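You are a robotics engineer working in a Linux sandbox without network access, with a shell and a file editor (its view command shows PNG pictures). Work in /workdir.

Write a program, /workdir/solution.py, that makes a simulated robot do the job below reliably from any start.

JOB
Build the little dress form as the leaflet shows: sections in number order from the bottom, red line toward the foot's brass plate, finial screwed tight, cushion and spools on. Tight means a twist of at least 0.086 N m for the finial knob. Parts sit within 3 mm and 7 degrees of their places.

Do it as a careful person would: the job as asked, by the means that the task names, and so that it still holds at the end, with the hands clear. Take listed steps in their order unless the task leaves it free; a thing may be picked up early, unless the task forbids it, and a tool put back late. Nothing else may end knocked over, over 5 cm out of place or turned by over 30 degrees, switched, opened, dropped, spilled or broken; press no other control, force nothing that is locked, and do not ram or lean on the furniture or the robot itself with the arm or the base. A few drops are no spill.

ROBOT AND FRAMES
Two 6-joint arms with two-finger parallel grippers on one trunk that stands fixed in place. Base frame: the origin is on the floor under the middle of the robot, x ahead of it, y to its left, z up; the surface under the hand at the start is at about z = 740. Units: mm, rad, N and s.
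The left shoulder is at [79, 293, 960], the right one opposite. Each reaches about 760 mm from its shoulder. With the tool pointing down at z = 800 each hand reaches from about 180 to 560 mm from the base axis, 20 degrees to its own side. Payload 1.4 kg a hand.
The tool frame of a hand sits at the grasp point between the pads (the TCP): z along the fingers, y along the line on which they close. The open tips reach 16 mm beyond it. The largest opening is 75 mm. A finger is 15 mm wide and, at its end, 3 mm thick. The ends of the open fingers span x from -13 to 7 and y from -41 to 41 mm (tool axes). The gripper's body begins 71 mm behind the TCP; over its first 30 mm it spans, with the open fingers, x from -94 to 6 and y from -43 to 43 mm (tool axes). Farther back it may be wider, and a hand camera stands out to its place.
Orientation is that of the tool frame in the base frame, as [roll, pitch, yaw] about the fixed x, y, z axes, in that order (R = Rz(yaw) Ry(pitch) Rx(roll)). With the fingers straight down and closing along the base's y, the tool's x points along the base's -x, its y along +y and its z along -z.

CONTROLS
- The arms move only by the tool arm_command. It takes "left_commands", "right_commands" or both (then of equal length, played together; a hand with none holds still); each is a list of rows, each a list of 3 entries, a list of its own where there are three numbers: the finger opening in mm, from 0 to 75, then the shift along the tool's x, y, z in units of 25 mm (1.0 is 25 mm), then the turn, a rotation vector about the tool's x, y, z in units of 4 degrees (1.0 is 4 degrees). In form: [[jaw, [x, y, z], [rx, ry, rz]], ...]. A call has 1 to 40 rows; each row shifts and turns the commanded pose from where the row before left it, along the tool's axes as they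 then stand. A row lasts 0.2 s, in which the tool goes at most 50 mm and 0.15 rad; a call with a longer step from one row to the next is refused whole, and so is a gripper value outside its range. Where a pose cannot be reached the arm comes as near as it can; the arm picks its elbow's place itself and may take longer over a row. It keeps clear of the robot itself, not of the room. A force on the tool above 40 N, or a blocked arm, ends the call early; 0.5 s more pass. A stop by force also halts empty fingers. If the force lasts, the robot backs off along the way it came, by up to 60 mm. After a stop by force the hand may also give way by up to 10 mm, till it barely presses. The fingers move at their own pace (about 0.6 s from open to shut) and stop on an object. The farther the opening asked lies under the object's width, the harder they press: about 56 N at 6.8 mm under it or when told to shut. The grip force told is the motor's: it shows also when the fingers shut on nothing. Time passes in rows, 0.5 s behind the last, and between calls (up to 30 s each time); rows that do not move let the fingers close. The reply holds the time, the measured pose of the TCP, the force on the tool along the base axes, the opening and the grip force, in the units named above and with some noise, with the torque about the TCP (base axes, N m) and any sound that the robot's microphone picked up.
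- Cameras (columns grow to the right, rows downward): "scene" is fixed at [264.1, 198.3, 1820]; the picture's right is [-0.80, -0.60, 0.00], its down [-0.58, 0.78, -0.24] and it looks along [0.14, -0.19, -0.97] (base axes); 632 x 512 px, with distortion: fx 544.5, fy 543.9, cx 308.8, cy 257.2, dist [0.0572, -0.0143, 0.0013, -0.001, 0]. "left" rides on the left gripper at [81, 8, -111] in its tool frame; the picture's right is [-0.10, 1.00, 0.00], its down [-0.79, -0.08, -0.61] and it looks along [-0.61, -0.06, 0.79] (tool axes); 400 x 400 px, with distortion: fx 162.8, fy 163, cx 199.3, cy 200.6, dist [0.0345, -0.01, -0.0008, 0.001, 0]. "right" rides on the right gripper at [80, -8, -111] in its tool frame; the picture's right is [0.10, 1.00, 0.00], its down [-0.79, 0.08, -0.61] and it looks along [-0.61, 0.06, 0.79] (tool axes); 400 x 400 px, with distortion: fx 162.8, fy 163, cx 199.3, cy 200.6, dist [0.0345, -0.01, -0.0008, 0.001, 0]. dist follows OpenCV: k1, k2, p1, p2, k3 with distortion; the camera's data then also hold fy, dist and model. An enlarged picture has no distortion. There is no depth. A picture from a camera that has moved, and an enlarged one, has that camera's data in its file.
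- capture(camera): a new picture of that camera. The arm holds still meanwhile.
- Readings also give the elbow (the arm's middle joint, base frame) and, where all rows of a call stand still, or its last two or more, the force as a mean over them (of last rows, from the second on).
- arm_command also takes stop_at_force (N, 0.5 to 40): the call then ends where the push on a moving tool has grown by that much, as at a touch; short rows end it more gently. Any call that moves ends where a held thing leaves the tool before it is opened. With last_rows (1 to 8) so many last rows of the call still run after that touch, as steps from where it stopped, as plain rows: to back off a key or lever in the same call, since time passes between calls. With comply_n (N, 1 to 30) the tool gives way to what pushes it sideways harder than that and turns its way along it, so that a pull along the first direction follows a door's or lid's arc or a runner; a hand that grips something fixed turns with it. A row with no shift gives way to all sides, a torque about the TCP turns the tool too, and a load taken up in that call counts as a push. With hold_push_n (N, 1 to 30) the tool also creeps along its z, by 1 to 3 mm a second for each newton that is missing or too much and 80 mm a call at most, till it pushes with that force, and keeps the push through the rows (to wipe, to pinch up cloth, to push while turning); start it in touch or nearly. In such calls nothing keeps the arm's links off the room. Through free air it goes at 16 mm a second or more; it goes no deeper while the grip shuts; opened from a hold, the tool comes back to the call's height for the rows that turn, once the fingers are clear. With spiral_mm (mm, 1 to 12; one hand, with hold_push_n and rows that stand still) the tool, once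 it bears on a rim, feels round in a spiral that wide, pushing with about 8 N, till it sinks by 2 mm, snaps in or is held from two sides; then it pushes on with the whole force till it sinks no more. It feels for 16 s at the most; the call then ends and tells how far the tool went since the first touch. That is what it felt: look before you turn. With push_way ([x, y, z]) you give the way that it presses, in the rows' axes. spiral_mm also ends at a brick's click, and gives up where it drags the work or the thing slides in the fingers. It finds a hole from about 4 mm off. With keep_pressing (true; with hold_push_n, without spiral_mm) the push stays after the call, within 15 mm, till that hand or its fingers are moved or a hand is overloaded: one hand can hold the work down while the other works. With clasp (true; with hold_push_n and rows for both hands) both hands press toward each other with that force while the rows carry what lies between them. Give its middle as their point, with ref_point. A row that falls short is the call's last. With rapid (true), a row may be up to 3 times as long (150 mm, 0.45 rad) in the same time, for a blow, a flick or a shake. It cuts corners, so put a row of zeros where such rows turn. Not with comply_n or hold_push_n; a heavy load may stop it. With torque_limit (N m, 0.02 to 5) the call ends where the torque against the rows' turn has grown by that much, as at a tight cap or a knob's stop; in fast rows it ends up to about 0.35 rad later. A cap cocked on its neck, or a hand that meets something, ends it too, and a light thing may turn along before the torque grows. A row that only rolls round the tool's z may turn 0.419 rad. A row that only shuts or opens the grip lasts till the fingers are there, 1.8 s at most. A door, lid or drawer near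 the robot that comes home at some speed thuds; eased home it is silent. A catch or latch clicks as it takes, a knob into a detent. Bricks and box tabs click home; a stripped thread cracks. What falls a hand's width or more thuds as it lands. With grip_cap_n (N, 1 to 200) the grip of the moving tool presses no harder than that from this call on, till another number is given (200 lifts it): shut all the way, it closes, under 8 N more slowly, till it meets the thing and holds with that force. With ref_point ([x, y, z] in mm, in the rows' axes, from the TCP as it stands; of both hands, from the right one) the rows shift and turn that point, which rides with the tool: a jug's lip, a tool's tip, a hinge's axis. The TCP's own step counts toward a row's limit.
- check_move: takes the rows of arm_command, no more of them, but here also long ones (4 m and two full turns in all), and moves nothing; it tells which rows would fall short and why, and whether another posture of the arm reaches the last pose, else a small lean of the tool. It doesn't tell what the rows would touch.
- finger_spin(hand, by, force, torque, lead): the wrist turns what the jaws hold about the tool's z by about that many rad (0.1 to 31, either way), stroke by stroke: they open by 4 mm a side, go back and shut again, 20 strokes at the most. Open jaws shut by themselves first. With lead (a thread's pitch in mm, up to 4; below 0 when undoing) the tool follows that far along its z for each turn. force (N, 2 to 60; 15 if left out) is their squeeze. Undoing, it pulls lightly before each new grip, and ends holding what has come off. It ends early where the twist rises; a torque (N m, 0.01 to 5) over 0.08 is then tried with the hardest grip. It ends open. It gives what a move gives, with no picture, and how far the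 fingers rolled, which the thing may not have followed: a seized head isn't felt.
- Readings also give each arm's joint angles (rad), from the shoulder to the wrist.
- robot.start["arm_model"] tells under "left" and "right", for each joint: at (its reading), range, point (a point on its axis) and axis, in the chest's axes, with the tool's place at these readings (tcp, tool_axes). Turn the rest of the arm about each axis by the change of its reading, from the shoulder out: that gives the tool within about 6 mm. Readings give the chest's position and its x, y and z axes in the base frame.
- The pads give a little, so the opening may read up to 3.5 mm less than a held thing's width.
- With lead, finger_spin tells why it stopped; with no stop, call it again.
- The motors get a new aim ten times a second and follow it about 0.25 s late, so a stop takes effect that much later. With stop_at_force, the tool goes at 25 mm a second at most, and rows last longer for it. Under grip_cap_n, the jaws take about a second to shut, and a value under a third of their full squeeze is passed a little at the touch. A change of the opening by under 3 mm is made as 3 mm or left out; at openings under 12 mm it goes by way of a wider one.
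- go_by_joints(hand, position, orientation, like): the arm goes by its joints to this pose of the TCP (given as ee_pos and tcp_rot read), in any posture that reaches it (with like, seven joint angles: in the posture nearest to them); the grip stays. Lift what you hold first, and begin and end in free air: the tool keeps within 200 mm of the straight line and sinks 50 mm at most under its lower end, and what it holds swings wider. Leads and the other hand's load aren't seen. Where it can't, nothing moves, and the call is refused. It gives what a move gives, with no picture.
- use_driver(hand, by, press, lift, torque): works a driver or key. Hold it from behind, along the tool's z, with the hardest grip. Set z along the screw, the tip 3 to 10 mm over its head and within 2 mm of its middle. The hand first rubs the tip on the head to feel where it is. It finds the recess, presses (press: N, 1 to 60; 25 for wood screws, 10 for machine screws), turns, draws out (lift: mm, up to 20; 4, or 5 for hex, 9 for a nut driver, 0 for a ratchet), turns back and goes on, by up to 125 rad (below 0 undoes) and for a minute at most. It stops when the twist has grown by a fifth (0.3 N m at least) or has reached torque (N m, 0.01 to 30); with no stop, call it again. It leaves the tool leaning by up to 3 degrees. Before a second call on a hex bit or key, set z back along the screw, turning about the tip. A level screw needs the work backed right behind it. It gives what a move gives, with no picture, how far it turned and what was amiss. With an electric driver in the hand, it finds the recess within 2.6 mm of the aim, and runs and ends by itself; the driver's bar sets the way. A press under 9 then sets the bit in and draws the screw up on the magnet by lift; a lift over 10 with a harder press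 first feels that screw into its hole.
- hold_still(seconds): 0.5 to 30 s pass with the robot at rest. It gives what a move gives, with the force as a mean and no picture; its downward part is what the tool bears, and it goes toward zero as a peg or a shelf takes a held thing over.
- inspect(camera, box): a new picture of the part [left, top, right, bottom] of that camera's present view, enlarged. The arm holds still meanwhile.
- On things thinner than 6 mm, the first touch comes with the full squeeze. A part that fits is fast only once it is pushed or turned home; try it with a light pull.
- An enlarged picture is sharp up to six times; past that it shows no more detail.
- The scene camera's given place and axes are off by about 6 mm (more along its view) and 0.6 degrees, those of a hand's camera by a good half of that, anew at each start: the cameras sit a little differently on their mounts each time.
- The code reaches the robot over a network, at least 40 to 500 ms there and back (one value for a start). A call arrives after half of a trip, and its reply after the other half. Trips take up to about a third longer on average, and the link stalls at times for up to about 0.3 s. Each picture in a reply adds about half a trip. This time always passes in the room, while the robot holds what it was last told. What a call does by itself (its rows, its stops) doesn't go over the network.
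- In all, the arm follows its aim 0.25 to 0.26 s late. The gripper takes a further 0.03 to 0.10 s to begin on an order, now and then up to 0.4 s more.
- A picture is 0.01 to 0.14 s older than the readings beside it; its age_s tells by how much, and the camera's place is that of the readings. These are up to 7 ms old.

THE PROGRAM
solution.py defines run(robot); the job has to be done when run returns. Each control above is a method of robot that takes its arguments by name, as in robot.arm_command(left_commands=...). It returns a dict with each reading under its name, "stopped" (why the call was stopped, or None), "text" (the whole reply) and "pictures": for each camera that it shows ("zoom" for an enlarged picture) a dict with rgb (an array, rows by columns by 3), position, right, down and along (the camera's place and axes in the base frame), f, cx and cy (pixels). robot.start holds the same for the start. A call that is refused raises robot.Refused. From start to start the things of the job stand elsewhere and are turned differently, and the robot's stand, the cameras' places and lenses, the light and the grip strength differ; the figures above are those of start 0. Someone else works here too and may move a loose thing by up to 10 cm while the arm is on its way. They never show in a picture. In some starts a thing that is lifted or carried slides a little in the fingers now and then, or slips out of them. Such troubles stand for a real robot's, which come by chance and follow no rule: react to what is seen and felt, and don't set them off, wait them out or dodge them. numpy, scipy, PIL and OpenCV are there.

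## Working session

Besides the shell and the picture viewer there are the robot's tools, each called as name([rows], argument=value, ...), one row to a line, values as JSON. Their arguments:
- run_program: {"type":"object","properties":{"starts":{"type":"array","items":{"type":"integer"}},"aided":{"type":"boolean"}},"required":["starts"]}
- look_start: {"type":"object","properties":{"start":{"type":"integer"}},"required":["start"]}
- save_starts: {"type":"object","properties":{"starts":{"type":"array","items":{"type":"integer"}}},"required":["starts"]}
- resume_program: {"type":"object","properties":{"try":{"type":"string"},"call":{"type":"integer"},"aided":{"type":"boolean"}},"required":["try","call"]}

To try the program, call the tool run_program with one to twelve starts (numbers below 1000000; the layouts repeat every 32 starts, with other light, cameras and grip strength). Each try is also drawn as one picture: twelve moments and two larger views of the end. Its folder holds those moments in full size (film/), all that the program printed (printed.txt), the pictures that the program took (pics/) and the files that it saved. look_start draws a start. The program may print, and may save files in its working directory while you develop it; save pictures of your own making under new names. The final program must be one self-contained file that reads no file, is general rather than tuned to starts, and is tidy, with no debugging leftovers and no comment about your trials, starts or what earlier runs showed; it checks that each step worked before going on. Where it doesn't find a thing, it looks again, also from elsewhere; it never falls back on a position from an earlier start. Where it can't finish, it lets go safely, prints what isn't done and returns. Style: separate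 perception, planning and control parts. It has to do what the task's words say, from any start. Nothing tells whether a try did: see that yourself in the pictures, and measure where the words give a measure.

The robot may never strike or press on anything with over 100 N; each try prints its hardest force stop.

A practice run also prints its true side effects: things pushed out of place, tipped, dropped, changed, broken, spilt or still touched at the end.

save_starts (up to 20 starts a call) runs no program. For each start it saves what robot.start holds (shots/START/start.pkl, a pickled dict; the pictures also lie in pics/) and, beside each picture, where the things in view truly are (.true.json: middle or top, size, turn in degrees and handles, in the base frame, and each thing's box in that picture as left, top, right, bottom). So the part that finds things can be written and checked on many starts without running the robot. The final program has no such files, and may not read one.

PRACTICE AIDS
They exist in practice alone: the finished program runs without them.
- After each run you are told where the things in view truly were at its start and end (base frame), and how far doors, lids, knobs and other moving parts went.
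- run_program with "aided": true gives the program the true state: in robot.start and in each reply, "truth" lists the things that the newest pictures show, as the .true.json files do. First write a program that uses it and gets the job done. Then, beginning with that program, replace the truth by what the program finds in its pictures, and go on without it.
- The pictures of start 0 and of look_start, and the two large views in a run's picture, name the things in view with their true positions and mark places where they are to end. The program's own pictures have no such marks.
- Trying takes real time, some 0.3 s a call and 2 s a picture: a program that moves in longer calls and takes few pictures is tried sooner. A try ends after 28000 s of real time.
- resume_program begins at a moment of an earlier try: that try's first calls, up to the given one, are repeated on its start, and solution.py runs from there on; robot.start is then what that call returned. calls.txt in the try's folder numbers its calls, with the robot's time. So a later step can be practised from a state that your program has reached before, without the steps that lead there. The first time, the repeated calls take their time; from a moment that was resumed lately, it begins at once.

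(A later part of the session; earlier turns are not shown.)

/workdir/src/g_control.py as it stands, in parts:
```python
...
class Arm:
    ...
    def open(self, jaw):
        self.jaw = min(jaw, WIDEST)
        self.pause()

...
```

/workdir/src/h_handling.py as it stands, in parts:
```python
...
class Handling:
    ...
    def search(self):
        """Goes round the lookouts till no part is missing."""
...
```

```bash
cd /workdir && grep -h TRIAL runs/025_start*/log.txt | cut -c1-220 | head -150
```

```text
[c243 p104 t392] TRIAL pool 0 1 1 [-0.5 -0.6] [ -1.5  -2.5 -10.6   0.6] 
[c249 p106 t409] TRIAL pool 1 1 1 [-0.3 -0.3] [-1.5 -0.2 -6.4 -0.5] 
[c254 p107 t422] TRIAL pool 2 1 1 [ 0.3 -0.1] [-0.5 -2.7 -6.7  0.4] 
[c260 p109 t442] TRIAL pool 3 1 1 [-0.5 -0.2] [-1.8  0.2 -7.1  0.7] 
[c265 p110 t459] TRIAL pool 4 1 1 [0.9 0. ] [-1.2 -1.3 -7.   0. ] 
[c275 p114 t485] TRIAL pool 0 1 1 [ 1.7 -0.5] [-2.   0.8 -5.5  0.7] 
[c279 p115 t498] TRIAL pool 1 1 1 [-0.2 -0.2] [-1.6  0.1 -9.3 -0.3] 
[c290 p119 t524] TRIAL pool 2 1 1 [0.3 1.1] [-1.8 -0.3 -5.3 -0.6] 
[c294 p120 t539] TRIAL pool 3 1 1 [0.7 0.6] [-1.3 -1.1 -8.3 -0.5] 
[c303 p123 t565] TRIAL pool 4 1 1 [ 0.1 -0.1] [-1.4  0.3 -6.6  0.3] 
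[c313 p127 t591] TRIAL pool 0 1 1 [ 0.6 -0.4] [-1.4 -2.5 -8.4 -0.9] 
[c317 p128 t604] TRIAL pool 1 1 1 [-0.6 -0.2] [-1.4 -1.  -7.8  0.1] 
[c326 p131 t625] TRIAL pool 2 1 1 [-1. -0.] [-0.7 -1.6 -7.   0.4] 
[c330 p132 t640] TRIAL pool 3 1 1 [ 0.5 -0.5] [-0.4 -1.8 -7.4 -0.1] 
[c337 p134 t662] TRIAL pool 4 1 1 [0.8 0. ] [-0.7 -1.2 -7.2  0.5] 
[c373 p145 t730] TRIAL pole 0 1 1 [ 0.  -0.5] [-1.4  1.3 -6.  -0.7] 
[c383 p149 t756] TRIAL pole 1 1 1 [0.2 1. ] [ 1.1 -1.6 -8.4  0.2] 
[c392 p151 t777] TRIAL pole 2 1 2 [ 0.9 -0.4] [-0.5 -0.3 -2.4 -0.1] [ 1.1 -1.5 -5.   0. ] 
[c401 p154 t810] TRIAL pole 3 1 2 [0.6 0.2] [-1.1  1.3 -2.   1.5] [ 0.3 -0.2 -7.2 -0.7] 
[c410 p157 t836] TRIAL pole 4 1 1 [0.8 0.7] [-1.3  0.6 -8.5 -0.8] 
[c418 p160 t858] TRIAL pole 0 1 1 [1.  0.1] [-0.4 -0.3 -8.6 -0.4] 
[c422 p161 t872] TRIAL pole 1 1 1 [ 0.  -1.1] [-0.6  0.7 -6.6 -0.9] 
[c427 p162 t884] TRIAL pole 2 1 1 [ 0.6 -0.8] [-0.1  0.1 -6.  -0.7] 
[c432 p163 t908] TRIAL pole 3 1 2 [-0.6 -0.3] [2.4 4.  0.6 2.2] [ 1.9 -1.5 -9.  -1.2] 
[c443 p166 t944] TRIAL pole 4 1 2 [0.6 0. ] [ 0.2 -0.4 -2.2  1.9] [ 0.9 -2.1 -9.1 -0.6] 
[c451 p169 t966] TRIAL pole 0 1 1 [0.5 0.4] [ 0.6 -0.3 -8.9 -0.6] 
[c455 p170 t979] TRIAL pole 1 1 1 [-0.8  0.3] [ 0.1 -0.7 -8.3 -0.1] 
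[c462 p171 t997] TRIAL pole 2 0 2 [-0.1  0.9] [-0.1 -0.9 -3.   0.8] [ 0.8 -1.  -2.5  0.9] 
[c472 p175 t1025] TRIAL pole 3 1 1 [-0.6 -0.8] [-0.3 -0.9 -6.7 -0.4] 
[c483 p179 t1056] TRIAL pole 4 1 1 [0.7 1.6] [-1.5  0.3 -5.7  0.1] 
[c229 p97 t374] TRIAL pool 0 0 2 [ 0.3 -0.4] [-1.4 -0.1 -3.9  0.6] [-0.2  0.5 -4.1  1.3] 
[c236 p99 t398] TRIAL pool 1 1 2 [-0.3  0.4] [-0.5  0.1 -3.9  0.5] [-0.2 -0.4 -7.7  0.7] 
[c243 p100 t416] TRIAL pool 2 0 2 [-1.   0.3] [-0.5 -0.2 -4.1  1.9] [-1.3 -0.8 -3.5  1.2] 
[c250 p102 t445] TRIAL pool 3 0 2 [0.4 0. ] [ 1.8  1.5 -4.5  1.1] [-2.  -1.5 -2.1  3.5] 
[c255 p103 t463] TRIAL pool 4 1 1 [-1.   0.3] [ 0.5 -0.2 -6.3 -0.4] 
[c262 p105 t486] TRIAL pool 0 0 2 [0.5 0.8] [-0.5 -0.5 -3.5  1.8] [-1.3 -0.6 -3.4 -0.3] 
[c266 p106 t499] TRIAL pool 1 1 1 [-0.4  0.5] [ 1.   0.4 -6.3 -0.6] 
[c275 p108 t522] TRIAL pool 2 0 2 [ 0.1 -0.5] [-1.4 -0.9 -4.1  1. ] [-1.1 -0.7 -3.7  1.2] 
[c280 p109 t546] TRIAL pool 3 1 2 [-0.6 -0.6] [-1.1 -1.2 -3.4  1.6] [-0.4 -0.4 -6.2 -0.1] 
[c289 p111 t579] TRIAL pool 4 0 2 [0.4 0.3] [-0.7  0.1 -4.3  1.6] [-0.7 -0.4 -3.8  0. ] 
[c296 p113 t602] TRIAL pool 0 0 2 [-0.1  0.6] [-1.6 -1.  -3.4  1.4] [-1.3 -1.  -3.3  0.9] 
[c302 p115 t620] TRIAL pool 1 1 1 [ 0.7 -0.1] [ 1.5  1.5 -4.6  0.1] 
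[c309 p116 t638] TRIAL pool 2 0 2 [-0.3 -0.8] [ 0.2  0.1 -3.8  0.8] [-1.7 -0.2 -4.   1.1] 
[c316 p118 t667] TRIAL pool 3 0 2 [-0.  -0.1] [-0.1  0.1 -3.4  0.9] [-0.4 -0.4 -3.4  0.3] 
[c323 p119 t695] TRIAL pool 4 1 2 [-0.7 -0.1] [ 0.5  0.8 -4.  -0.2] [-0.3 -0.2 -4.5 -0.1] 
[c357 p130 t763] TRIAL pole 0 1 2 [-0.8 -0.6] [-0.6  0.9 -3.   0.3] [-0.6  0.  -5.3 -0.1] 
[c367 p134 t789] TRIAL pole 1 1 1 [-0.1  0.4] [-0.3  0.2 -7.1  0.6] 
[c372 p135 t801] TRIAL pole 2 1 1 [0.  0.9] [-0.   0.3 -7.5  0. ] 
[c376 p136 t817] TRIAL pole 3 1 1 [ 0.8 -0.1] [-0.2 -0.6 -7.7  0. ] 
[c381 p137 t834] TRIAL pole 4 1 1 [0.7 0. ] [-0.2 -0.1 -6.3 -0.4] 
[c385 p138 t847] TRIAL pole 0 1 1 [-0.1 -0.5] [ 1.1  1.  -7.1  0.3] 
[c389 p139 t860] TRIAL pole 1 1 1 [-0.2  0.7] [ 0.3  0.8 -7.2  0. ] 
[c400 p143 t886] TRIAL pole 2 1 1 [-0.3 -0.1] [-0.2  0.  -7.3  0.2] 
[c406 p145 t906] TRIAL pole 3 1 1 [-0.2 -1. ] [ 0.4  0.4 -6.9 -0.3] 
[c411 p146 t923] TRIAL pole 4 1 1 [ 0.7 -0.5] [ 0.1  0.7 -7.3  0. ] 
[c418 p148 t946] TRIAL pole 0 0 2 [0.4 0. ] [ 1.1  0.1 -2.3  0.3] [ 0.5  0.5 -2.9  0.8] 
[c424 p150 t964] TRIAL pole 1 1 1 [-0.3 -0.6] [ 1.2  1.1 -7.3 -0.1] 
[c431 p152 t981] TRIAL pole 2 1 1 [-0.1  0.3] [ 0.6  0.3 -5.8 -0.3] 
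[c439 p155 t1005] TRIAL pole 3 1 1 [ 0.7 -0.7] [ 0.1  0.4 -7.7 -1.1] 
[c444 p156 t1022] TRIAL pole 4 1 1 [-0. -1.] [-0.4 -0.6 -7.2 -0.7] 
[c206 p97 t322] TRIAL pool 0 1 1 [-0.2  0.3] [-2.   0.8 -6.4  0.7] 
[c212 p99 t340] TRIAL pool 1 1 1 [ 0.1 -0.4] [-0.8  1.2 -7.4 -0.6] 
[c223 p103 t365] TRIAL pool 2 1 1 [-0.  -0.1] [-1.8  0.5 -6.5 -0.6] 
[c229 p105 t385] TRIAL pool 3 1 1 [0.2 0.1] [-1.7  0.6 -7.1 -0.4] 
[c234 p106 t402] TRIAL pool 4 1 1 [-0.6 -0.4] [-2.   0.5 -6.2 -1.2] 
[c242 p109 t424] TRIAL pool 0 1 1 [-0.5  0.8] [-1.2  0.1 -6.  -0.7] 
[c250 p112 t446] TRIAL pool 1 1 1 [-0.6  0.4] [-1.2  0.9 -5.   0.3] 
[c255 p113 t458] TRIAL pool 2 1 1 [0.5 0.4] [-2.2  0.6 -6.8 -0.5] 
[c265 p117 t487] TRIAL pool 3 1 1 [-0.8  0.3] [-1.8 -0.3 -5.2  1. ] 
[c274 p120 t513] TRIAL pool 4 1 1 [-0.6  0.5] [-2.4 -0.5 -6.9 -0.1] 
[c278 p121 t526] TRIAL pool 0 1 1 [0.2 0.4] [-0.7  1.4 -5.8  0. ] 
[c284 p123 t544] TRIAL pool 1 1 1 [0.8 0.1] [-1.6  0.4 -8.2 -0.1] 
[c289 p124 t556] TRIAL pool 2 1 1 [-1.   0.3] [-2.2  0.4 -7.2 -0.5] 
[c295 p126 t576] TRIAL pool 3 1 1 [ 0.2 -0.4] [-1.8  0.6 -6.9 -0.8] 
[c300 p127 t593] TRIAL pool 4 1 1 [-0.1  0.5] [-1.8  0.1 -6.4  1.5] 
[c338 p141 t666] TRIAL pole 0 1 1 [-0.1  0.4] [ 0.3 -0.4 -7.2  0.6] 
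[c344 p143 t683] TRIAL pole 1 1 1 [ 0.4 -0.5] [ 0.5  0.2 -7.5  0.6] 
[c349 p144 t695] TRIAL pole 2 1 1 [0.1 0.1] [-0.5 -0.5 -8.9 -0.8] 
[c353 p145 t711] TRIAL pole 3 1 1 [0.1 0.3] [-0.6 -0.1 -8.  -0.7] 
[c362 p148 t737] TRIAL pole 4 1 1 [0.9 0.2] [-1.3 -0.8 -7.2 -0.7] 
[c367 p149 t755] TRIAL pole 0 1 2 [-0.6  0.6] [ 0.  -0.5 -2.3  2. ] [ 0.5  0.9 -4.9 -0.2] 
[c374 p151 t778] TRIAL pole 1 1 2 [-0.2 -0.7] [-0.2  0.2 -4.4  0.4] [-0.2  0.5 -5.9 -0.7] 
[c381 p152 t795] TRIAL pole 2 1 2 [ 0.5 -0.5] [-0.   0.1 -2.4  0.7] [ 0.1  0.  -4.9  0.9] 
[c386 p153 t819] TRIAL pole 3 0 2 [0.5 0.6] [-0.3  0.2 -2.8  1.5] [ 0.5 -0.3 -3.4  0.4] 
[c399 p157 t860] TRIAL pole 4 0 2 [-0.5  0.3] [-0.2  0.6 -2.8 -0.4] [-0.1  0.1 -2.3  0.8] 
[c404 p158 t878] TRIAL pole 0 0 2 [-0.7 -0.1] [ 0.2  0.1 -2.3  0.5] [-0.9 -0.6 -2.6  1.8] 
[c410 p160 t896] TRIAL pole 1 1 1 [ 0.2 -0.1] [-0.3  0.4 -5.5 -0.3] 
[c417 p161 t913] TRIAL pole 2 0 2 [-0.3  0.7] [-0.3  0.1 -2.5 -0.2] [ 0.5  0.5 -2.4  1.9] 
[c422 p162 t937] TRIAL pole 3 0 2 [-0.3 -0.5] [ 0.9  0.5 -2.9  2.4] [-0.4  0.7 -3.   1.9] 
[c435 p166 t978] TRIAL pole 4 0 2 [ 0.9 -0.3] [ 0.3  0.8 -2.6  0.3] [ 0.3  0.9 -2.5  0. ] 
[c191 p84 t286] TRIAL pool 0 1 1 [-0.4 -0.4] [-0.9 -1.4 -5.4 -0.1] 
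[c195 p85 t299] TRIAL pool 1 1 1 [0.3 0.2] [ 1.5 -1.4 -6.8  0.3] 
[c206 p89 t324] TRIAL pool 2 1 1 [ 0.9 -2.7] [-0.2 -1.6 -7.5  0.7] 
[c212 p91 t343] TRIAL pool 3 1 1 [ 0.8 -0.5] [ 0.6 -1.3 -7.   0. ] 
[c217 p92 t360] TRIAL pool 4 1 1 [0.7 0.1] [  0.3  -1.9 -10.4  -0.9] 
[c223 p94 t377] TRIAL pool 0 1 1 [-0.9  0.2] [ 1.6 -1.6 -6.1  0.5] 
[c233 p98 t402] TRIAL pool 1 1 1 [-0.9  0.3] [ 1.1 -1.8 -8.6 -0.8] 
[c238 p99 t414] TRIAL pool 2 1 1 [0.6 0.6] [ -0.5  -2.1 -10.6  -1.2] 
[c246 p102 t438] TRIAL pool 3 1 1 [-0.1 -0.1] [ -1.3  -1.5 -10.   -0.7] 
[c251 p103 t454] TRIAL pool 4 1 1 [0.8 0.5] [ 0.1 -1.5 -8.8  0.3] 
[c255 p104 t467] TRIAL pool 0 1 1 [0.7 0.3] [ 0.  -0.6 -6.6  0.4] 
[c261 p106 t484] TRIAL pool 1 1 1 [-0.1 -0.6] [-0.7 -1.3 -6.6 -1. ] 
[c270 p109 t504] TRIAL pool 2 1 1 [0.1 0. ] [-1.  -1.4 -6.8  0.2] 
[c274 p110 t519] TRIAL pool 3 1 1 [-0.4  0.6] [ 0.4 -1.9 -6.1  0.3] 
[c279 p111 t536] TRIAL pool 4 1 1 [ 0.1 -0.1] [ 0.3 -1.4 -8.3 -0.1] 
[c313 p122 t595] TRIAL pole 0 1 1 [-0.9 -0.3] [-0.2  0.4 -6.5  0.4] 
[c321 p125 t616] TRIAL pole 1 1 1 [ 1.  -0.2] [ 0.   0.4 -6.4 -0.3] 
[c326 p126 t628] TRIAL pole 2 1 1 [-0.   0.4] [ 0.4  0.7 -7.5  0. ] 
[c330 p127 t642] TRIAL pole 3 1 1 [ 0.3 -0.6] [-0.3  0.1 -6.5  0.1] 
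[c335 p128 t659] TRIAL pole 4 1 1 [ 0.4 -0.1] [ 0.5  0.7 -7.7  0.9] 
[c339 p129 t671] TRIAL pole 0 1 1 [-0.2  0.5] [-0.8 -1.1 -6.8 -0.8] 
[c343 p130 t684] TRIAL pole 1 1 1 [-0.4  0.2] [-0.5 -0.9 -6.3 -0.9] 
[c352 p133 t704] TRIAL pole 2 1 1 [-0.6  0.3] [-0.6 -0.2 -5.6 -1.1] 
[c356 p134 t718] TRIAL pole 3 1 1 [-0.1 -0.6] [ 0.4  1.4 -6.6 -0.8] 
[c361 p135 t735] TRIAL pole 4 1 1 [-0.2 -0.4] [-0.8 -0.4 -8.2 -0.1] 
[c365 p136 t748] TRIAL pole 0 1 1 [0.5 0.1] [ 0.6 -0.1 -5.7 -0.3] 
[c371 p138 t764] TRIAL pole 1 1 1 [1.  0.1] [-0.3  0.8 -9.3 -1.3] 
[c376 p139 t776] TRIAL pole 2 1 1 [ 0.2 -0.5] [-0.3 -0.2 -6.6 -0.9] 
[c384 p142 t799] TRIAL pole 3 1 1 [-0.   0.2] [ 0.8  0.3 -6.3 -0.2] 
[c391 p144 t820] TRIAL pole 4 1 1 [0.9 0.5] [ 0.1 -0.1 -5.5 -0.2] 
[c200 p91 t308] TRIAL pool 0 1 1 [-0.6  0.3] [-0.7  0.5 -5.2  0.3] 
[c204 p92 t320] TRIAL pool 1 1 1 [ 0.7 -0.4] [-0.8  1.3 -7.5  0.9] 
[c211 p94 t337] TRIAL pool 2 1 1 [-0.3 -1. ] [-1.1 -0.3 -5.1  0.2] 
[c215 p95 t352] TRIAL pool 3 1 1 [0.9 0.6] [-1.3 -1.5 -8.1 -1.1] 
[c220 p96 t369] TRIAL pool 4 1 1 [0.4 0.3] [-1.2 -0.2 -9.5 -1.3] 
[c224 p97 t382] TRIAL pool 0 1 1 [-0.8  0.2] [-0.7 -1.1 -8.1 -0.2] 
[c228 p98 t395] TRIAL pool 1 1 1 [ 0.3 -0.5] [-0.9 -0.  -7.2 -0.9] 
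[c237 p101 t416] TRIAL pool 2 1 1 [0.4 0.4] [-1.1 -1.2 -6.1  0.3] 
[c245 p104 t440] TRIAL pool 3 1 1 [-0.1 -0.2] [-0.7  0.4 -7.8  1.7] 
[c252 p106 t461] TRIAL pool 4 1 1 [-0.  -0.9] [-1.5 -2.  -7.6  0. ] 
[c256 p107 t474] TRIAL pool 0 1 1 [0.8 0. ] [-1.6 -0.9 -8.1 -0.3] 
[c260 p108 t487] TRIAL pool 1 1 1 [-0.6  0.3] [-0.9 -0.4 -8.9  0.2] 
[c265 p109 t499] TRIAL pool 2 1 1 [-0.9  0.5] [-1.2  0.1 -8.5 -1. ] 
[c275 p113 t528] TRIAL pool 3 1 1 [1.4 1.9] [-0.7  1.6 -7.7  0.2] 
[c284 p116 t553] TRIAL pool 4 1 1 [0.  0.3] [-1.4 -0.3 -8.1 -0.7] 
[c319 p127 t621] TRIAL pole 0 0 2 [-0.9 -0.3] [ 0.5 -0.  -2.2  1.2] [ 0.7 -0.6 -2.1  3.3] 
[c325 p129 t638] TRIAL pole 1 1 1 [ 0.1 -1.1] [ 0.6  0.2 -7.3 -0.4] 
[c332 p130 t656] TRIAL pole 2 0 2 [0.9 0.1] [ 1.7  1.7 -2.   0.4] [ 0.2 -0.3 -2.   0.8] 
[c342 p134 t684] TRIAL pole 3 1 1 [-0.6  0. ] [ 0.4  0.3 -6.7 -0.9] 
[c347 p135 t702] TRIAL pole 4 1 1 [ 0.1 -0.2] [-0.1 -0.2 -6.3  0.1] 
[c351 p136 t714] TRIAL pole 0 1 1 [0.6 0.2] [ 0.9  1.  -4.6 -0.1] 
[c355 p137 t727] TRIAL pole 1 1 1 [-0.5  0.6] [ 0.3 -1.  -5.2 -0.5] 
[c362 p138 t745] TRIAL pole 2 0 2 [-0.2 -0.8] [-0.5 -0.4 -4.5  0.8] [-0.2  0.5 -3.9 -0.2] 
[c372 p142 t774] TRIAL pole 3 1 1 [0.5 3. ] [ 0.2  0.3 -7.   0.8] 
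[c377 p143 t791] TRIAL pole 4 1 1 [0.1 0.6] [-0.5  0.4 -4.5 -0.8] 
[c385 p146 t813] TRIAL pole 0 1 1 [-0.3  0.2] [ 0.2 -0.5 -5.1 -0.2] 
[c391 p148 t830] TRIAL pole 1 1 1 [-0.   0.4] [-0.6  0.6 -6.4 -0.9] 
[c400 p151 t851] TRIAL pole 2 1 1 [ 0.8 -0.2] [-0.2  0.1 -7.8 -0.1] 
[c404 p152 t866] TRIAL pole 3 1 1 [0.6 0.9] [ 0.3  0.  -5.  -0.1] 
[c415 p156 t897] TRIAL pole 4 1 1 [0.6 0.9] [ 0.5 -1.5 -5.9 -0.4] 
```

```bash
cd /workdir && python3 - <<'E'
import glob,re,collections
T=collections.defaultdict(list)
for f in sorted(glob.glob('runs/025_start*/log.txt')):
    s=f.split('start')[1].split('/')[0]
    per=collections.defaultdict(list)
    for l in open(f):
        m=re.search(r'TRIAL (\w+) (\d) (\d) (\d)',l)
        if m:
            T[m[1],int(m[2])].append((int(m[3]),int(m[4])))
            per[m[1]].append(str(m[4]) if m[3]=='1' else 'x')
    print(s,{k:''.join(v) for k,v in per.items()})
for k in sorted(T):
    v=T[k]; print(k,len(v),'first',sum(a and b==1 for a,b in v),'second',sum(a and b==2 for a,b in v),'fail',sum(not a for a,b in v))
E
```

```text
0 {'pool': '111111111111111', 'pole': '112211112211x11'}
1 {'pool': 'x2xx1x1x2xx1xx2', 'pole': '2111111111x1111'}
12 {'pool': '111111111111111', 'pole': '11111222xxx1xxx'}
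13 {'pool': '111111111111111', 'pole': '111111111111111'}
14 {'pool': '111111111111111', 'pole': 'x1x1111x1111111'}
15 {'pool': '111111111111111', 'pole': '111111111111111'}
2 {'pool': '111111112111111', 'pole': '1122xxxxxxxxxxx'}
4 {'pool': '111111111111111', 'pole': 'x21x1111112211x'}
5 {'pool': 'x1x1x11x11x1x1x', 'pole': '1111111111x1111'}
7 {'pool': 'x11111111111111', 'pole': '111111111111111'}
8 {'pool': '111112111111112', 'pole': 'x2x11x1111x1xxx'}
9 {'pool': '111111111111111', 'pole': '1111111111111x1'}
('pole', 0) 36 first 23 second 3 fail 10
('pole', 1) 36 first 30 second 4 fail 2
('pole', 2) 36 first 25 second 3 fail 8
('pole', 3) 36 first 26 second 3 fail 7
('pole', 4) 36 first 28 second 1 fail 7
('pool', 0) 36 first 29 second 1 fail 6
('pool', 1) 36 first 35 second 1 fail 0
('pool', 2) 36 first 30 second 0 fail 6
('pool', 3) 36 first 32 second 2 fail 2
('pool', 4) 36 first 31 second 2 fail 3
```

```bash
cd /workdir && cat src/a_geometry.py src/b_shapes.py
```

```text
"""Builds the little dress form with two soft arms and their wrist cameras.

Units are mm, rad and N. A pose is a 4 x 4 matrix; a twist is a shift followed by a rotation vector.
Each part has its origin in the middle of its underside, z up, and its front (red line, plate) at -y.
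"""
import collections
import copy
import functools
import itertools
import math

import cv2
import numpy as np
from scipy import ndimage
from scipy.sparse.csgraph import dijkstra
from scipy.spatial import cKDTree
from scipy.spatial.transform import Rotation

# ======================================================================================================
# Geometry and kinematics
# ======================================================================================================

TABLE = 740.0
UP = np.array([0.0, 0.0, 1.0])
norm = np.linalg.norm


def rx(a):
    c, s = math.cos(a), math.sin(a)
    return np.array([[1, 0, 0], [0, c, -s], [0, s, c]])


def ry(a):
    c, s = math.cos(a), math.sin(a)
    return np.array([[c, 0, s], [0, 1, 0], [-s, 0, c]])


def rz(a):
    c, s = math.cos(a), math.sin(a)
    return np.array([[c, -s, 0], [s, c, 0], [0, 0, 1]])


def pose(R=np.eye(3), p=(0, 0, 0)):
    T = np.eye(4)
    T[:3, :3], T[:3, 3] = R, p
    return T


def shift(x, y, z):
    return pose(p=(x, y, z))


def inv(T):
    return pose(T[:3, :3].T, -T[:3, :3].T @ T[:3, 3])


def carry(T, points):
    return np.asarray(points) @ T[:3, :3].T + T[:3, 3]


def nudge(t):
    """The pose of a twist."""
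    return pose(cv2.Rodrigues(np.array(t[3:], float))[0], t[:3])


def twist(T):
    """The twist of a pose."""
    return np.concatenate([T[:3, 3], Rotation.from_matrix(T[:3, :3]).as_rotvec()])


def adjoint(T):
    """Takes small twists from the frame T to its parent frame."""
    x, y, z = T[:3, 3]
    A = np.zeros((6, 6))
    A[:3, :3] = A[3:, 3:] = T[:3, :3]
    A[:3, 3:] = np.array([[0, -z, y], [z, 0, -x], [-y, x, 0]]) @ T[:3, :3]
    return A


def blend(A, B, share):
    """The pose that lies a share of the straight way from A to B."""
    return A @ nudge(twist(inv(A) @ B) * share)


def wrap(angle):
    return (angle + math.pi) % math.tau - math.pi


def heading(T):
    return math.atan2(T[1, 0], T[0, 0])


def lean(T):
    """How far the z axis of a pose is off the vertical."""
    return math.acos(np.clip(T[2, 2], -1, 1))


def standing(x, y, yaw=0.0):
    return pose(rz(yaw), (x, y, TABLE))


DOWN = np.diag([-1.0, 1.0, -1.0])


def tool(position, azimuth, tilt):
    """A hand whose fingers close level and point down, tilted forward along the azimuth."""
    return pose(rz(azimuth) @ ry(-tilt) @ DOWN, position)


SIDES = {"left": 1, "right": -1}
SHOULDER = {side: np.array([60.0, 300.0 * s, 960.0]) for side, s in SIDES.items()}
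MOUNT = {side: pose(rz(math.pi / 2 + 0.0977 * s) @ rx(-0.659), (80.4, 7.87 * s, -110.8))
         for side, s in SIDES.items()}
UPPER_ARM, FOREARM, WRIST, HAND = 264.0, np.array([245.0, 0.0, 60.0]), 74.0, np.array([44.0, 0.0, 166.3])
JOINT_LOW = np.array([-2.5, -1.536, -1.15, -3.107, -1.536, -2.059])
JOINT_HIGH = np.array([2.5, 2.059, 1.483, -0.035, 1.536, 2.059])
LINK_MASS = np.array([1.4, 1.0, 0.4, 0.4, 0.9])


def chain(side, q):
    """The tool's pose, and a point on each joint's axis and that axis."""
    turned = rz(q[0])
    shoulder = SHOULDER[side] + turned[:, 0] * 20
    elbow = shoulder + (turned @ ry(q[1]))[:, 2] * UPPER_ARM
    wrist = elbow + turned @ ry(q[1] + q[2]) @ FOREARM
    pitched = turned @ ry(q[1] + q[2] + q[3])
    knuckle = wrist - pitched[:, 2] * WRIST
    R = pitched @ rx(-q[4]) @ rz(-q[5]) @ DOWN
    points = np.array([SHOULDER[side], shoulder, elbow, wrist, knuckle, knuckle])
    axes = np.array([UP, turned[:, 1], turned[:, 1], turned[:, 1], -pitched[:, 0], R[:, 2]])
    return pose(R, knuckle + R @ HAND), points, axes


def forward(side, q):
    return chain(side, q)[0]


def joints(side, T):
    """The joint angles for a tool pose, and how far (rad) they stay inside their ranges."""
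    knuckle = T[:3, 3] - T[:3, :3] @ HAND - SHOULDER[side]
    turn = math.atan2(knuckle[1], knuckle[0])
    M = rz(-turn) @ T[:3, :3] @ DOWN
    pitch = math.atan2(M[0, 2], M[2, 2])
    out = math.hypot(knuckle[0], knuckle[1]) - 20 + WRIST * math.sin(pitch)
    high = knuckle[2] + WRIST * math.cos(pitch)
    forearm = math.hypot(FOREARM[0], FOREARM[2])
    cosine = (out ** 2 + high ** 2 - UPPER_ARM ** 2 - forearm ** 2) / (2 * UPPER_ARM * forearm)
    bend = math.acos(max(-1.0, min(1.0, cosine)))
    lift = math.atan2(out, high) - math.atan2(forearm * math.sin(bend), UPPER_ARM + forearm * math.cos(bend))
    elbow = bend - math.atan2(FOREARM[0], FOREARM[2])
    q = np.array([turn, lift, elbow, pitch - lift - elbow, math.asin(max(-1.0, min(1.0, M[1, 2]))),
                  math.atan2(-M[1, 0], M[1, 1])])
    return q, min((q - JOINT_LOW).min(), (JOINT_HIGH - q).min())


def gravity_torques(T, points, axes):
    """What the arm's own weight puts on each joint, in N m."""
    masses = np.array([(points[1] + points[2]) / 2, (points[2] + points[3]) / 2, points[3], points[4],
                       points[4] + T[:3, 2] * 55])
    torques = np.zeros(6)
    for joint, first in ((1, 0), (2, 1), (3, 3), (4, 4)):
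        x, y, _ = LINK_MASS[first:] @ (masses[first:] - points[joint])
        torques[joint] = (axes[joint, 1] * x - axes[joint, 0] * y) * 0.00981
    return torques
from a_geometry import *

# ======================================================================================================
# Models of the parts and of the hand
# ======================================================================================================

# Colour of each material next to the felt's: log brightness, log red/green, log blue/green.
COLOURS = {
    "felt": (0.0, 0.0, 0.0), "cork": (0.48, 0.56, -0.24), "linen": (0.5, 0.38, 0.07), "peg": (0.8, 0.41, -0.01),
    "red": (-0.21, 1.5, 0.07), "wood": (-0.19, 0.68, -0.12), "dark wood": (-0.52, 0.65, -0.21),
    "iron": (-0.42, 0.38, 0.17), "dark iron": (-1.0, 0.28, 0.15), "brass": (0.0, 0.65, -0.95),
    "steel": (0.0, 0.33, 0.1), "cream": (0.92, 0.37, 0.14), "velvet": (-0.09, 1.25, 0.26),
    "blue": (0.0, -0.08, 0.68), "yellow": (0.16, 0.5, -0.88), "hole": (-1.2, 0.4, 0.0),
    "gripper": (-0.7, 0.33, 0.2),
}
MATERIAL = {name: i for i, name in enumerate(COLOURS)}
PALETTE = np.array(list(COLOURS.values()))


def oval(half_width, front=None, back=None, power=2.0, corners=32):
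    front = half_width if front is None else front
    back = front if back is None else back
    angle = np.arange(corners) * math.tau / corners
    c, s = np.cos(angle), np.sin(angle)
    return np.column_stack([half_width * np.sign(c) * abs(c) ** (2 / power),
                            np.where(s < 0, front, back) * np.sign(s) * abs(s) ** (2 / power)])


def disc(radius, corners=24):
    return oval(radius, corners=corners)


def rectangle(x0, x1, y0, y1):
    return np.array([[x1, y1], [x0, y1], [x0, y0], [x1, y0]], float)


def square(half):
    return rectangle(-half, half, -half, half)


class Shape:
    """A coloured triangle mesh that knows which of its edges show in a picture."""

    def __init__(self, tolerance=0.35):
        """The real edges may lie off the model's by the tolerance."""
        self.vertices, self.faces, self.materials, self.edges, self.tolerance = [], [], [], [], tolerance

    def loft(self, rings, at=(0, 0), creased=False):
        """Adds a solid. A ring is (z, outline, material from there on, whether the ring is a sharp edge)."""
        n, first, face0 = len(rings[0][1]), len(self.vertices), len(self.faces)
        for z, outline, _, _ in rings:
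            self.vertices += [(x, y, z) for x, y in outline + at]
        self.vertices += [(*(outline.mean(0) + at), z) for z, outline, _, _ in (rings[-1], rings[0])]
        top, last = len(self.vertices) - 2, len(rings) - 1
        lid = face0 + 2 * n * last
        for k, (_, _, material, sharp) in enumerate(rings):
            for i in range(n):
                a, b = first + k * n + i, first + k * n + (i + 1) % n
                above = face0 + 2 * (k * n + i) if k < last else lid + i
                below = face0 + 2 * ((k - 1) * n + i) + 1 if k else lid + n + i
                self.edges.append((a, b, above, below, sharp))
                new = [(a, b, top)]
                if k < last:
                    new = [(a, b, b + n), (a, b + n, a + n)]
                    self.edges.append((a, a + n, above + 1, face0 + 2 * (k * n + (i - 1) % n), creased))
                self.faces += new
                self.materials += [MATERIAL[material]] * len(new)
        self.faces += [(first + (i + 1) % n, first + i, top + 1) for i in range(n)]
        self.materials += [MATERIAL[rings[0][2]]] * n
        return self

    def paint(self, corners, material):
        """Adds a flat mark."""
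        n, first, face = len(corners), len(self.vertices), len(self.faces)
        self.vertices += corners
        self.faces += [(first, first + i, first + i + 1) for i in range(1, n - 1)]
        self.materials += [MATERIAL[material]] * (n - 2)
        self.edges += [(first + i, first + (i + 1) % n, face, face, True) for i in range(n)]
        return self

    def finish(self):
        """Freezes the mesh and spreads points over it: few for rating colours, many for keeping clear of it."""
        self.vertices, self.faces = np.array(self.vertices, float), np.array(self.faces)
        self.materials, self.edges = np.array(self.materials), np.array(self.edges, int)
        a, b, c = self.vertices[self.faces].transpose(1, 0, 2)
        self.normals = np.cross(b - a, c - a)
        areas = norm(self.normals, axis=1) / 2
        self.normals /= 2 * areas[:, None] + 1e-12
        self.low, self.high = self.vertices.min(0), self.vertices.max(0)
        self.middle, self.height = np.array([0, 0, (self.low[2] + self.high[2]) / 2]), self.high[2]
        self.radius, self.size = norm(self.vertices[:, :2], axis=1).max(), norm(self.high - self.low)
        total = np.cumsum(areas * (self.materials != MATERIAL["hole"]))

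        def scatter(count):
            face = np.searchsorted(total, (np.arange(count) + 0.5) / count * total[-1])
            u, v = (np.arange(count)[:, None] * [0.7548777, 0.5698403] % 1).T[:, :, None]
            return a[face] + np.sqrt(u) * ((b - a)[face] * v + (c - a)[face] * (1 - v)), face

        self.patches, face = scatter(240)
        self.patch_normals, self.patch_materials = self.normals[face], self.materials[face]
        self.patch_area = total[-1] / 240
        self.skin = np.vstack([self.vertices, scatter(int(total[-1] / 30))[0]])
        return self


# Half width, front and back of the form at each joint between sections, and half way up each section.
SEAMS = [(43, 27, 29), (43.5, 27, 31), (41, 26, 29), (35, 24, 24), (31, 22, 20), (34, 25, 22), (38, 34, 24),
         (41, 26, 24)]
BELLIES = [(43.7, 27.3, 30.3), (42.6, 26.7, 30.3), (38.4, 25.3, 26.7), (33.4, 23.2, 22.2), (32.9, 23.7, 21.4),
           (36.3, 29.9, 23.5), (39.9, 30.4, 24.5)]
SECTION, PEG, PEGS = 21.0, 8.0, ((-16.0, 4.0), (16.0, 2.75))
PIN = 62.6


def contour(half_width, front, back):
    return oval(half_width, front, back, 2.37)


def with_mark(shape, z, front):
    return shape.paint([(x, y - front, z + 0.02) for x, y in ((0, 0.6), (4, 7.1), (-4, 7.1))], "red")


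def with_line(shape, *ridge):
    """Draws the red line up the front, through points (z, front)."""
    for low, high in zip(ridge, ridge[1:]):
        shape.paint([(x, -0.1 - front, z) for x, (z, front) in ((-0.9, low), (0.9, low), (0.9, high), (-0.9, high))], "red")
    return shape


def with_pegs(shape, z):
    for x, r in PEGS:
        shape.loft([(z, disc(r, 12), "linen", 0), (z + PEG - 1.35, disc(r, 12), "peg", 0),
                    (z + PEG, disc(r - 1.35, 12), "peg", 0)], (x, 0))
    return shape


def section_shape(number):
    shape = Shape().loft([(0, contour(*SEAMS[number - 1]), "linen", 1),
                          (SECTION / 2, contour(*BELLIES[number - 1]), "linen", 0),
                          (SECTION, contour(*SEAMS[number]), "cork", 1)])
    with_line(shape, (0, SEAMS[number - 1][1]), (SECTION / 2, BELLIES[number - 1][1]), (SECTION, SEAMS[number][1]))
    return with_mark(with_pegs(shape, SECTION), SECTION, SEAMS[number][1])


def board_shape():
    rim = np.array(SEAMS[0])
    shape = Shape().loft([(0, contour(*rim - 5.9), "dark wood", 1), (7, contour(*rim), "dark wood", 0),
                          (18, contour(*rim), "wood", 1)])
    return with_mark(with_pegs(shape, 18), 18, rim[1])


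def shoulder_shape():
    shape = Shape().loft([(0, contour(*SEAMS[7]), "linen", 1), (9, contour(43.5, 22.4, 23.1), "linen", 0),
                          (14.2, contour(35.6, 19.8, 21), "linen", 0), (21, contour(19, 16, 17), "cork", 1)])
    shape.loft([(21, disc(3, 12), "steel", 0), (46, disc(3, 12), "steel", 0), (46.8, disc(2, 12), "steel", 0)])
    return with_mark(with_line(shape, (0, SEAMS[7][1]), (9, 22.4), (14.2, 19.8), (21, 16)), 21, 16)


def neck_shape():
    return Shape().loft([(0, disc(15.5), "linen", 1), (18, disc(13), "cream", 1), (18, disc(3.7), "hole", 1),
                         (1, disc(3.7), "hole", 0)])


def spool_shape(thread):
    return Shape(0.55).loft([(0, disc(14.55), "linen", 1), (3, disc(14.4), thread, 1), (29, disc(14.4), "linen", 1),
                             (32, disc(14.55), "cream", 1), (32, disc(3.8), "hole", 1), (1, disc(3.8), "hole", 0)])


def finial_shape():
    ball = [(20 + 9 * math.sin(a), disc(9 * math.cos(a)), "wood", 0) for a in np.radians([-40, -15, 10, 35, 58, 80])]
    return Shape().loft([(0, disc(14), "dark wood", 1), (10, disc(14), "wood", 1), (13.4, disc(6.3), "wood", 0),
                         *ball])


def cushion_shape():
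    outside = [(10 + 10 * math.sin(a), disc(21.2 + 7.7 * math.cos(a)), "velvet", 0)
               for a in np.radians([-90, -55, -25, 0, 25, 55, 90])]
    return Shape(0.9).loft([*outside, (20, disc(14.9), "hole", 1), (0.1, disc(14.9), "felt", 0)])


def foot_shape():
    def plate(inset):
        return oval(86.7 - inset, 57.7 - inset, corners=48)

    shape = Shape().loft([(0, plate(0), "dark iron", 1), (8.25, plate(0), "iron", 0), (12, plate(4.8), "iron", 0)])
    shape.loft([(12, square(10), "dark iron", 1), (32, square(10), "iron", 1), (32, square(6.1), "dark iron", 1),
                (13, square(6.1), "dark iron", 0)])
    for x in (-PIN, PIN):
        shape.loft([(12, disc(2.55, 12), "steel", 0), (44.9, disc(2.55, 12), "cream", 0),
                    (46.4, disc(1.05, 12), "cream", 0)], (x, 0))
    return shape.paint([(x, y, 12.5) for x, y in rectangle(-20, 20, -50, -37.1)], "brass")


def pole_shape():
    turned = [(17.8, 12.45, "dark wood", 1), (22.6, 12.45, "wood", 0), (26.5, 9.0, "dark wood", 0),
              (38, 11.75, "dark wood", 0), (71.4, 9.9, "dark wood", 0), (75.4, 12.5, "dark wood", 0),
              (80, 12.5, "wood", 1)]
    shape = Shape().loft([(0, square(5.7), "dark wood", 1), (17.8, square(5.7), "wood", 0)])
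    shape.loft([(z, disc(r), material, sharp) for z, r, material, sharp in turned])
    return shape.loft([(80, square(5.7), "dark wood", 1), (92.7, square(5.7), "wood", 1)])


SECTIONS = [f"section {number}" for number in range(1, 8)]
SHAPES = {name: shape.finish() for name, shape in {
    "foot": foot_shape(), "blue spool": spool_shape("blue"), "cushion": cushion_shape(),
    "yellow spool": spool_shape("yellow"), "pole": pole_shape(), "hem board": board_shape(),
    **{name: section_shape(number + 1) for number, name in enumerate(SECTIONS)},
    "shoulder": shoulder_shape(), "neck": neck_shape(), "finial": finial_shape()}.items()}
ROUND = {"blue spool", "yellow spool", "cushion", "neck", "finial"}

# A finger's cross sections: the tool's z, its back edge (x), and its inner and outer face (y) when shut.
FINGER = [(-62, -90, 3.8, 23), (-53, -90, 3.5, 23), (-44, -65.6, 2.7, 21.4), (-33, -48.2, 2.0, 16.6),
          (-20, -36.7, 1.3, 11.2), (-7, -25.2, 0.5, 6.7), (4, -15.4, 0, 5.0), (16, -4.5, 0, 2.7)]
FINGER_FRONT, TIP, WIDEST = 7.0, 16.0, 75.0


def add_finger(shape, sign, gap):
    def outline(back, inner, outer):
        return rectangle(back, FINGER_FRONT, *sorted((sign * (gap / 2 + inner), sign * (gap / 2 + outer))))

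    return shape.loft([(z, outline(*rest), "gripper", 0) for z, *rest in FINGER])


@functools.lru_cache(None)
def finger_shapes(gap):
    return [add_finger(Shape(), sign, gap).finish() for sign in (1, -1)]


OPEN_FINGERS = add_finger(add_finger(Shape(), 1, WIDEST), -1, WIDEST).finish()
PALM = [Shape().loft([(z, outline, "gripper", 0) for z in span]).finish() for span, outline in (
    ((-101, -58), rectangle(-94, 12, -62, 62)), ((-160, -101), disc(36, 12) + [-44, 0]))]
```

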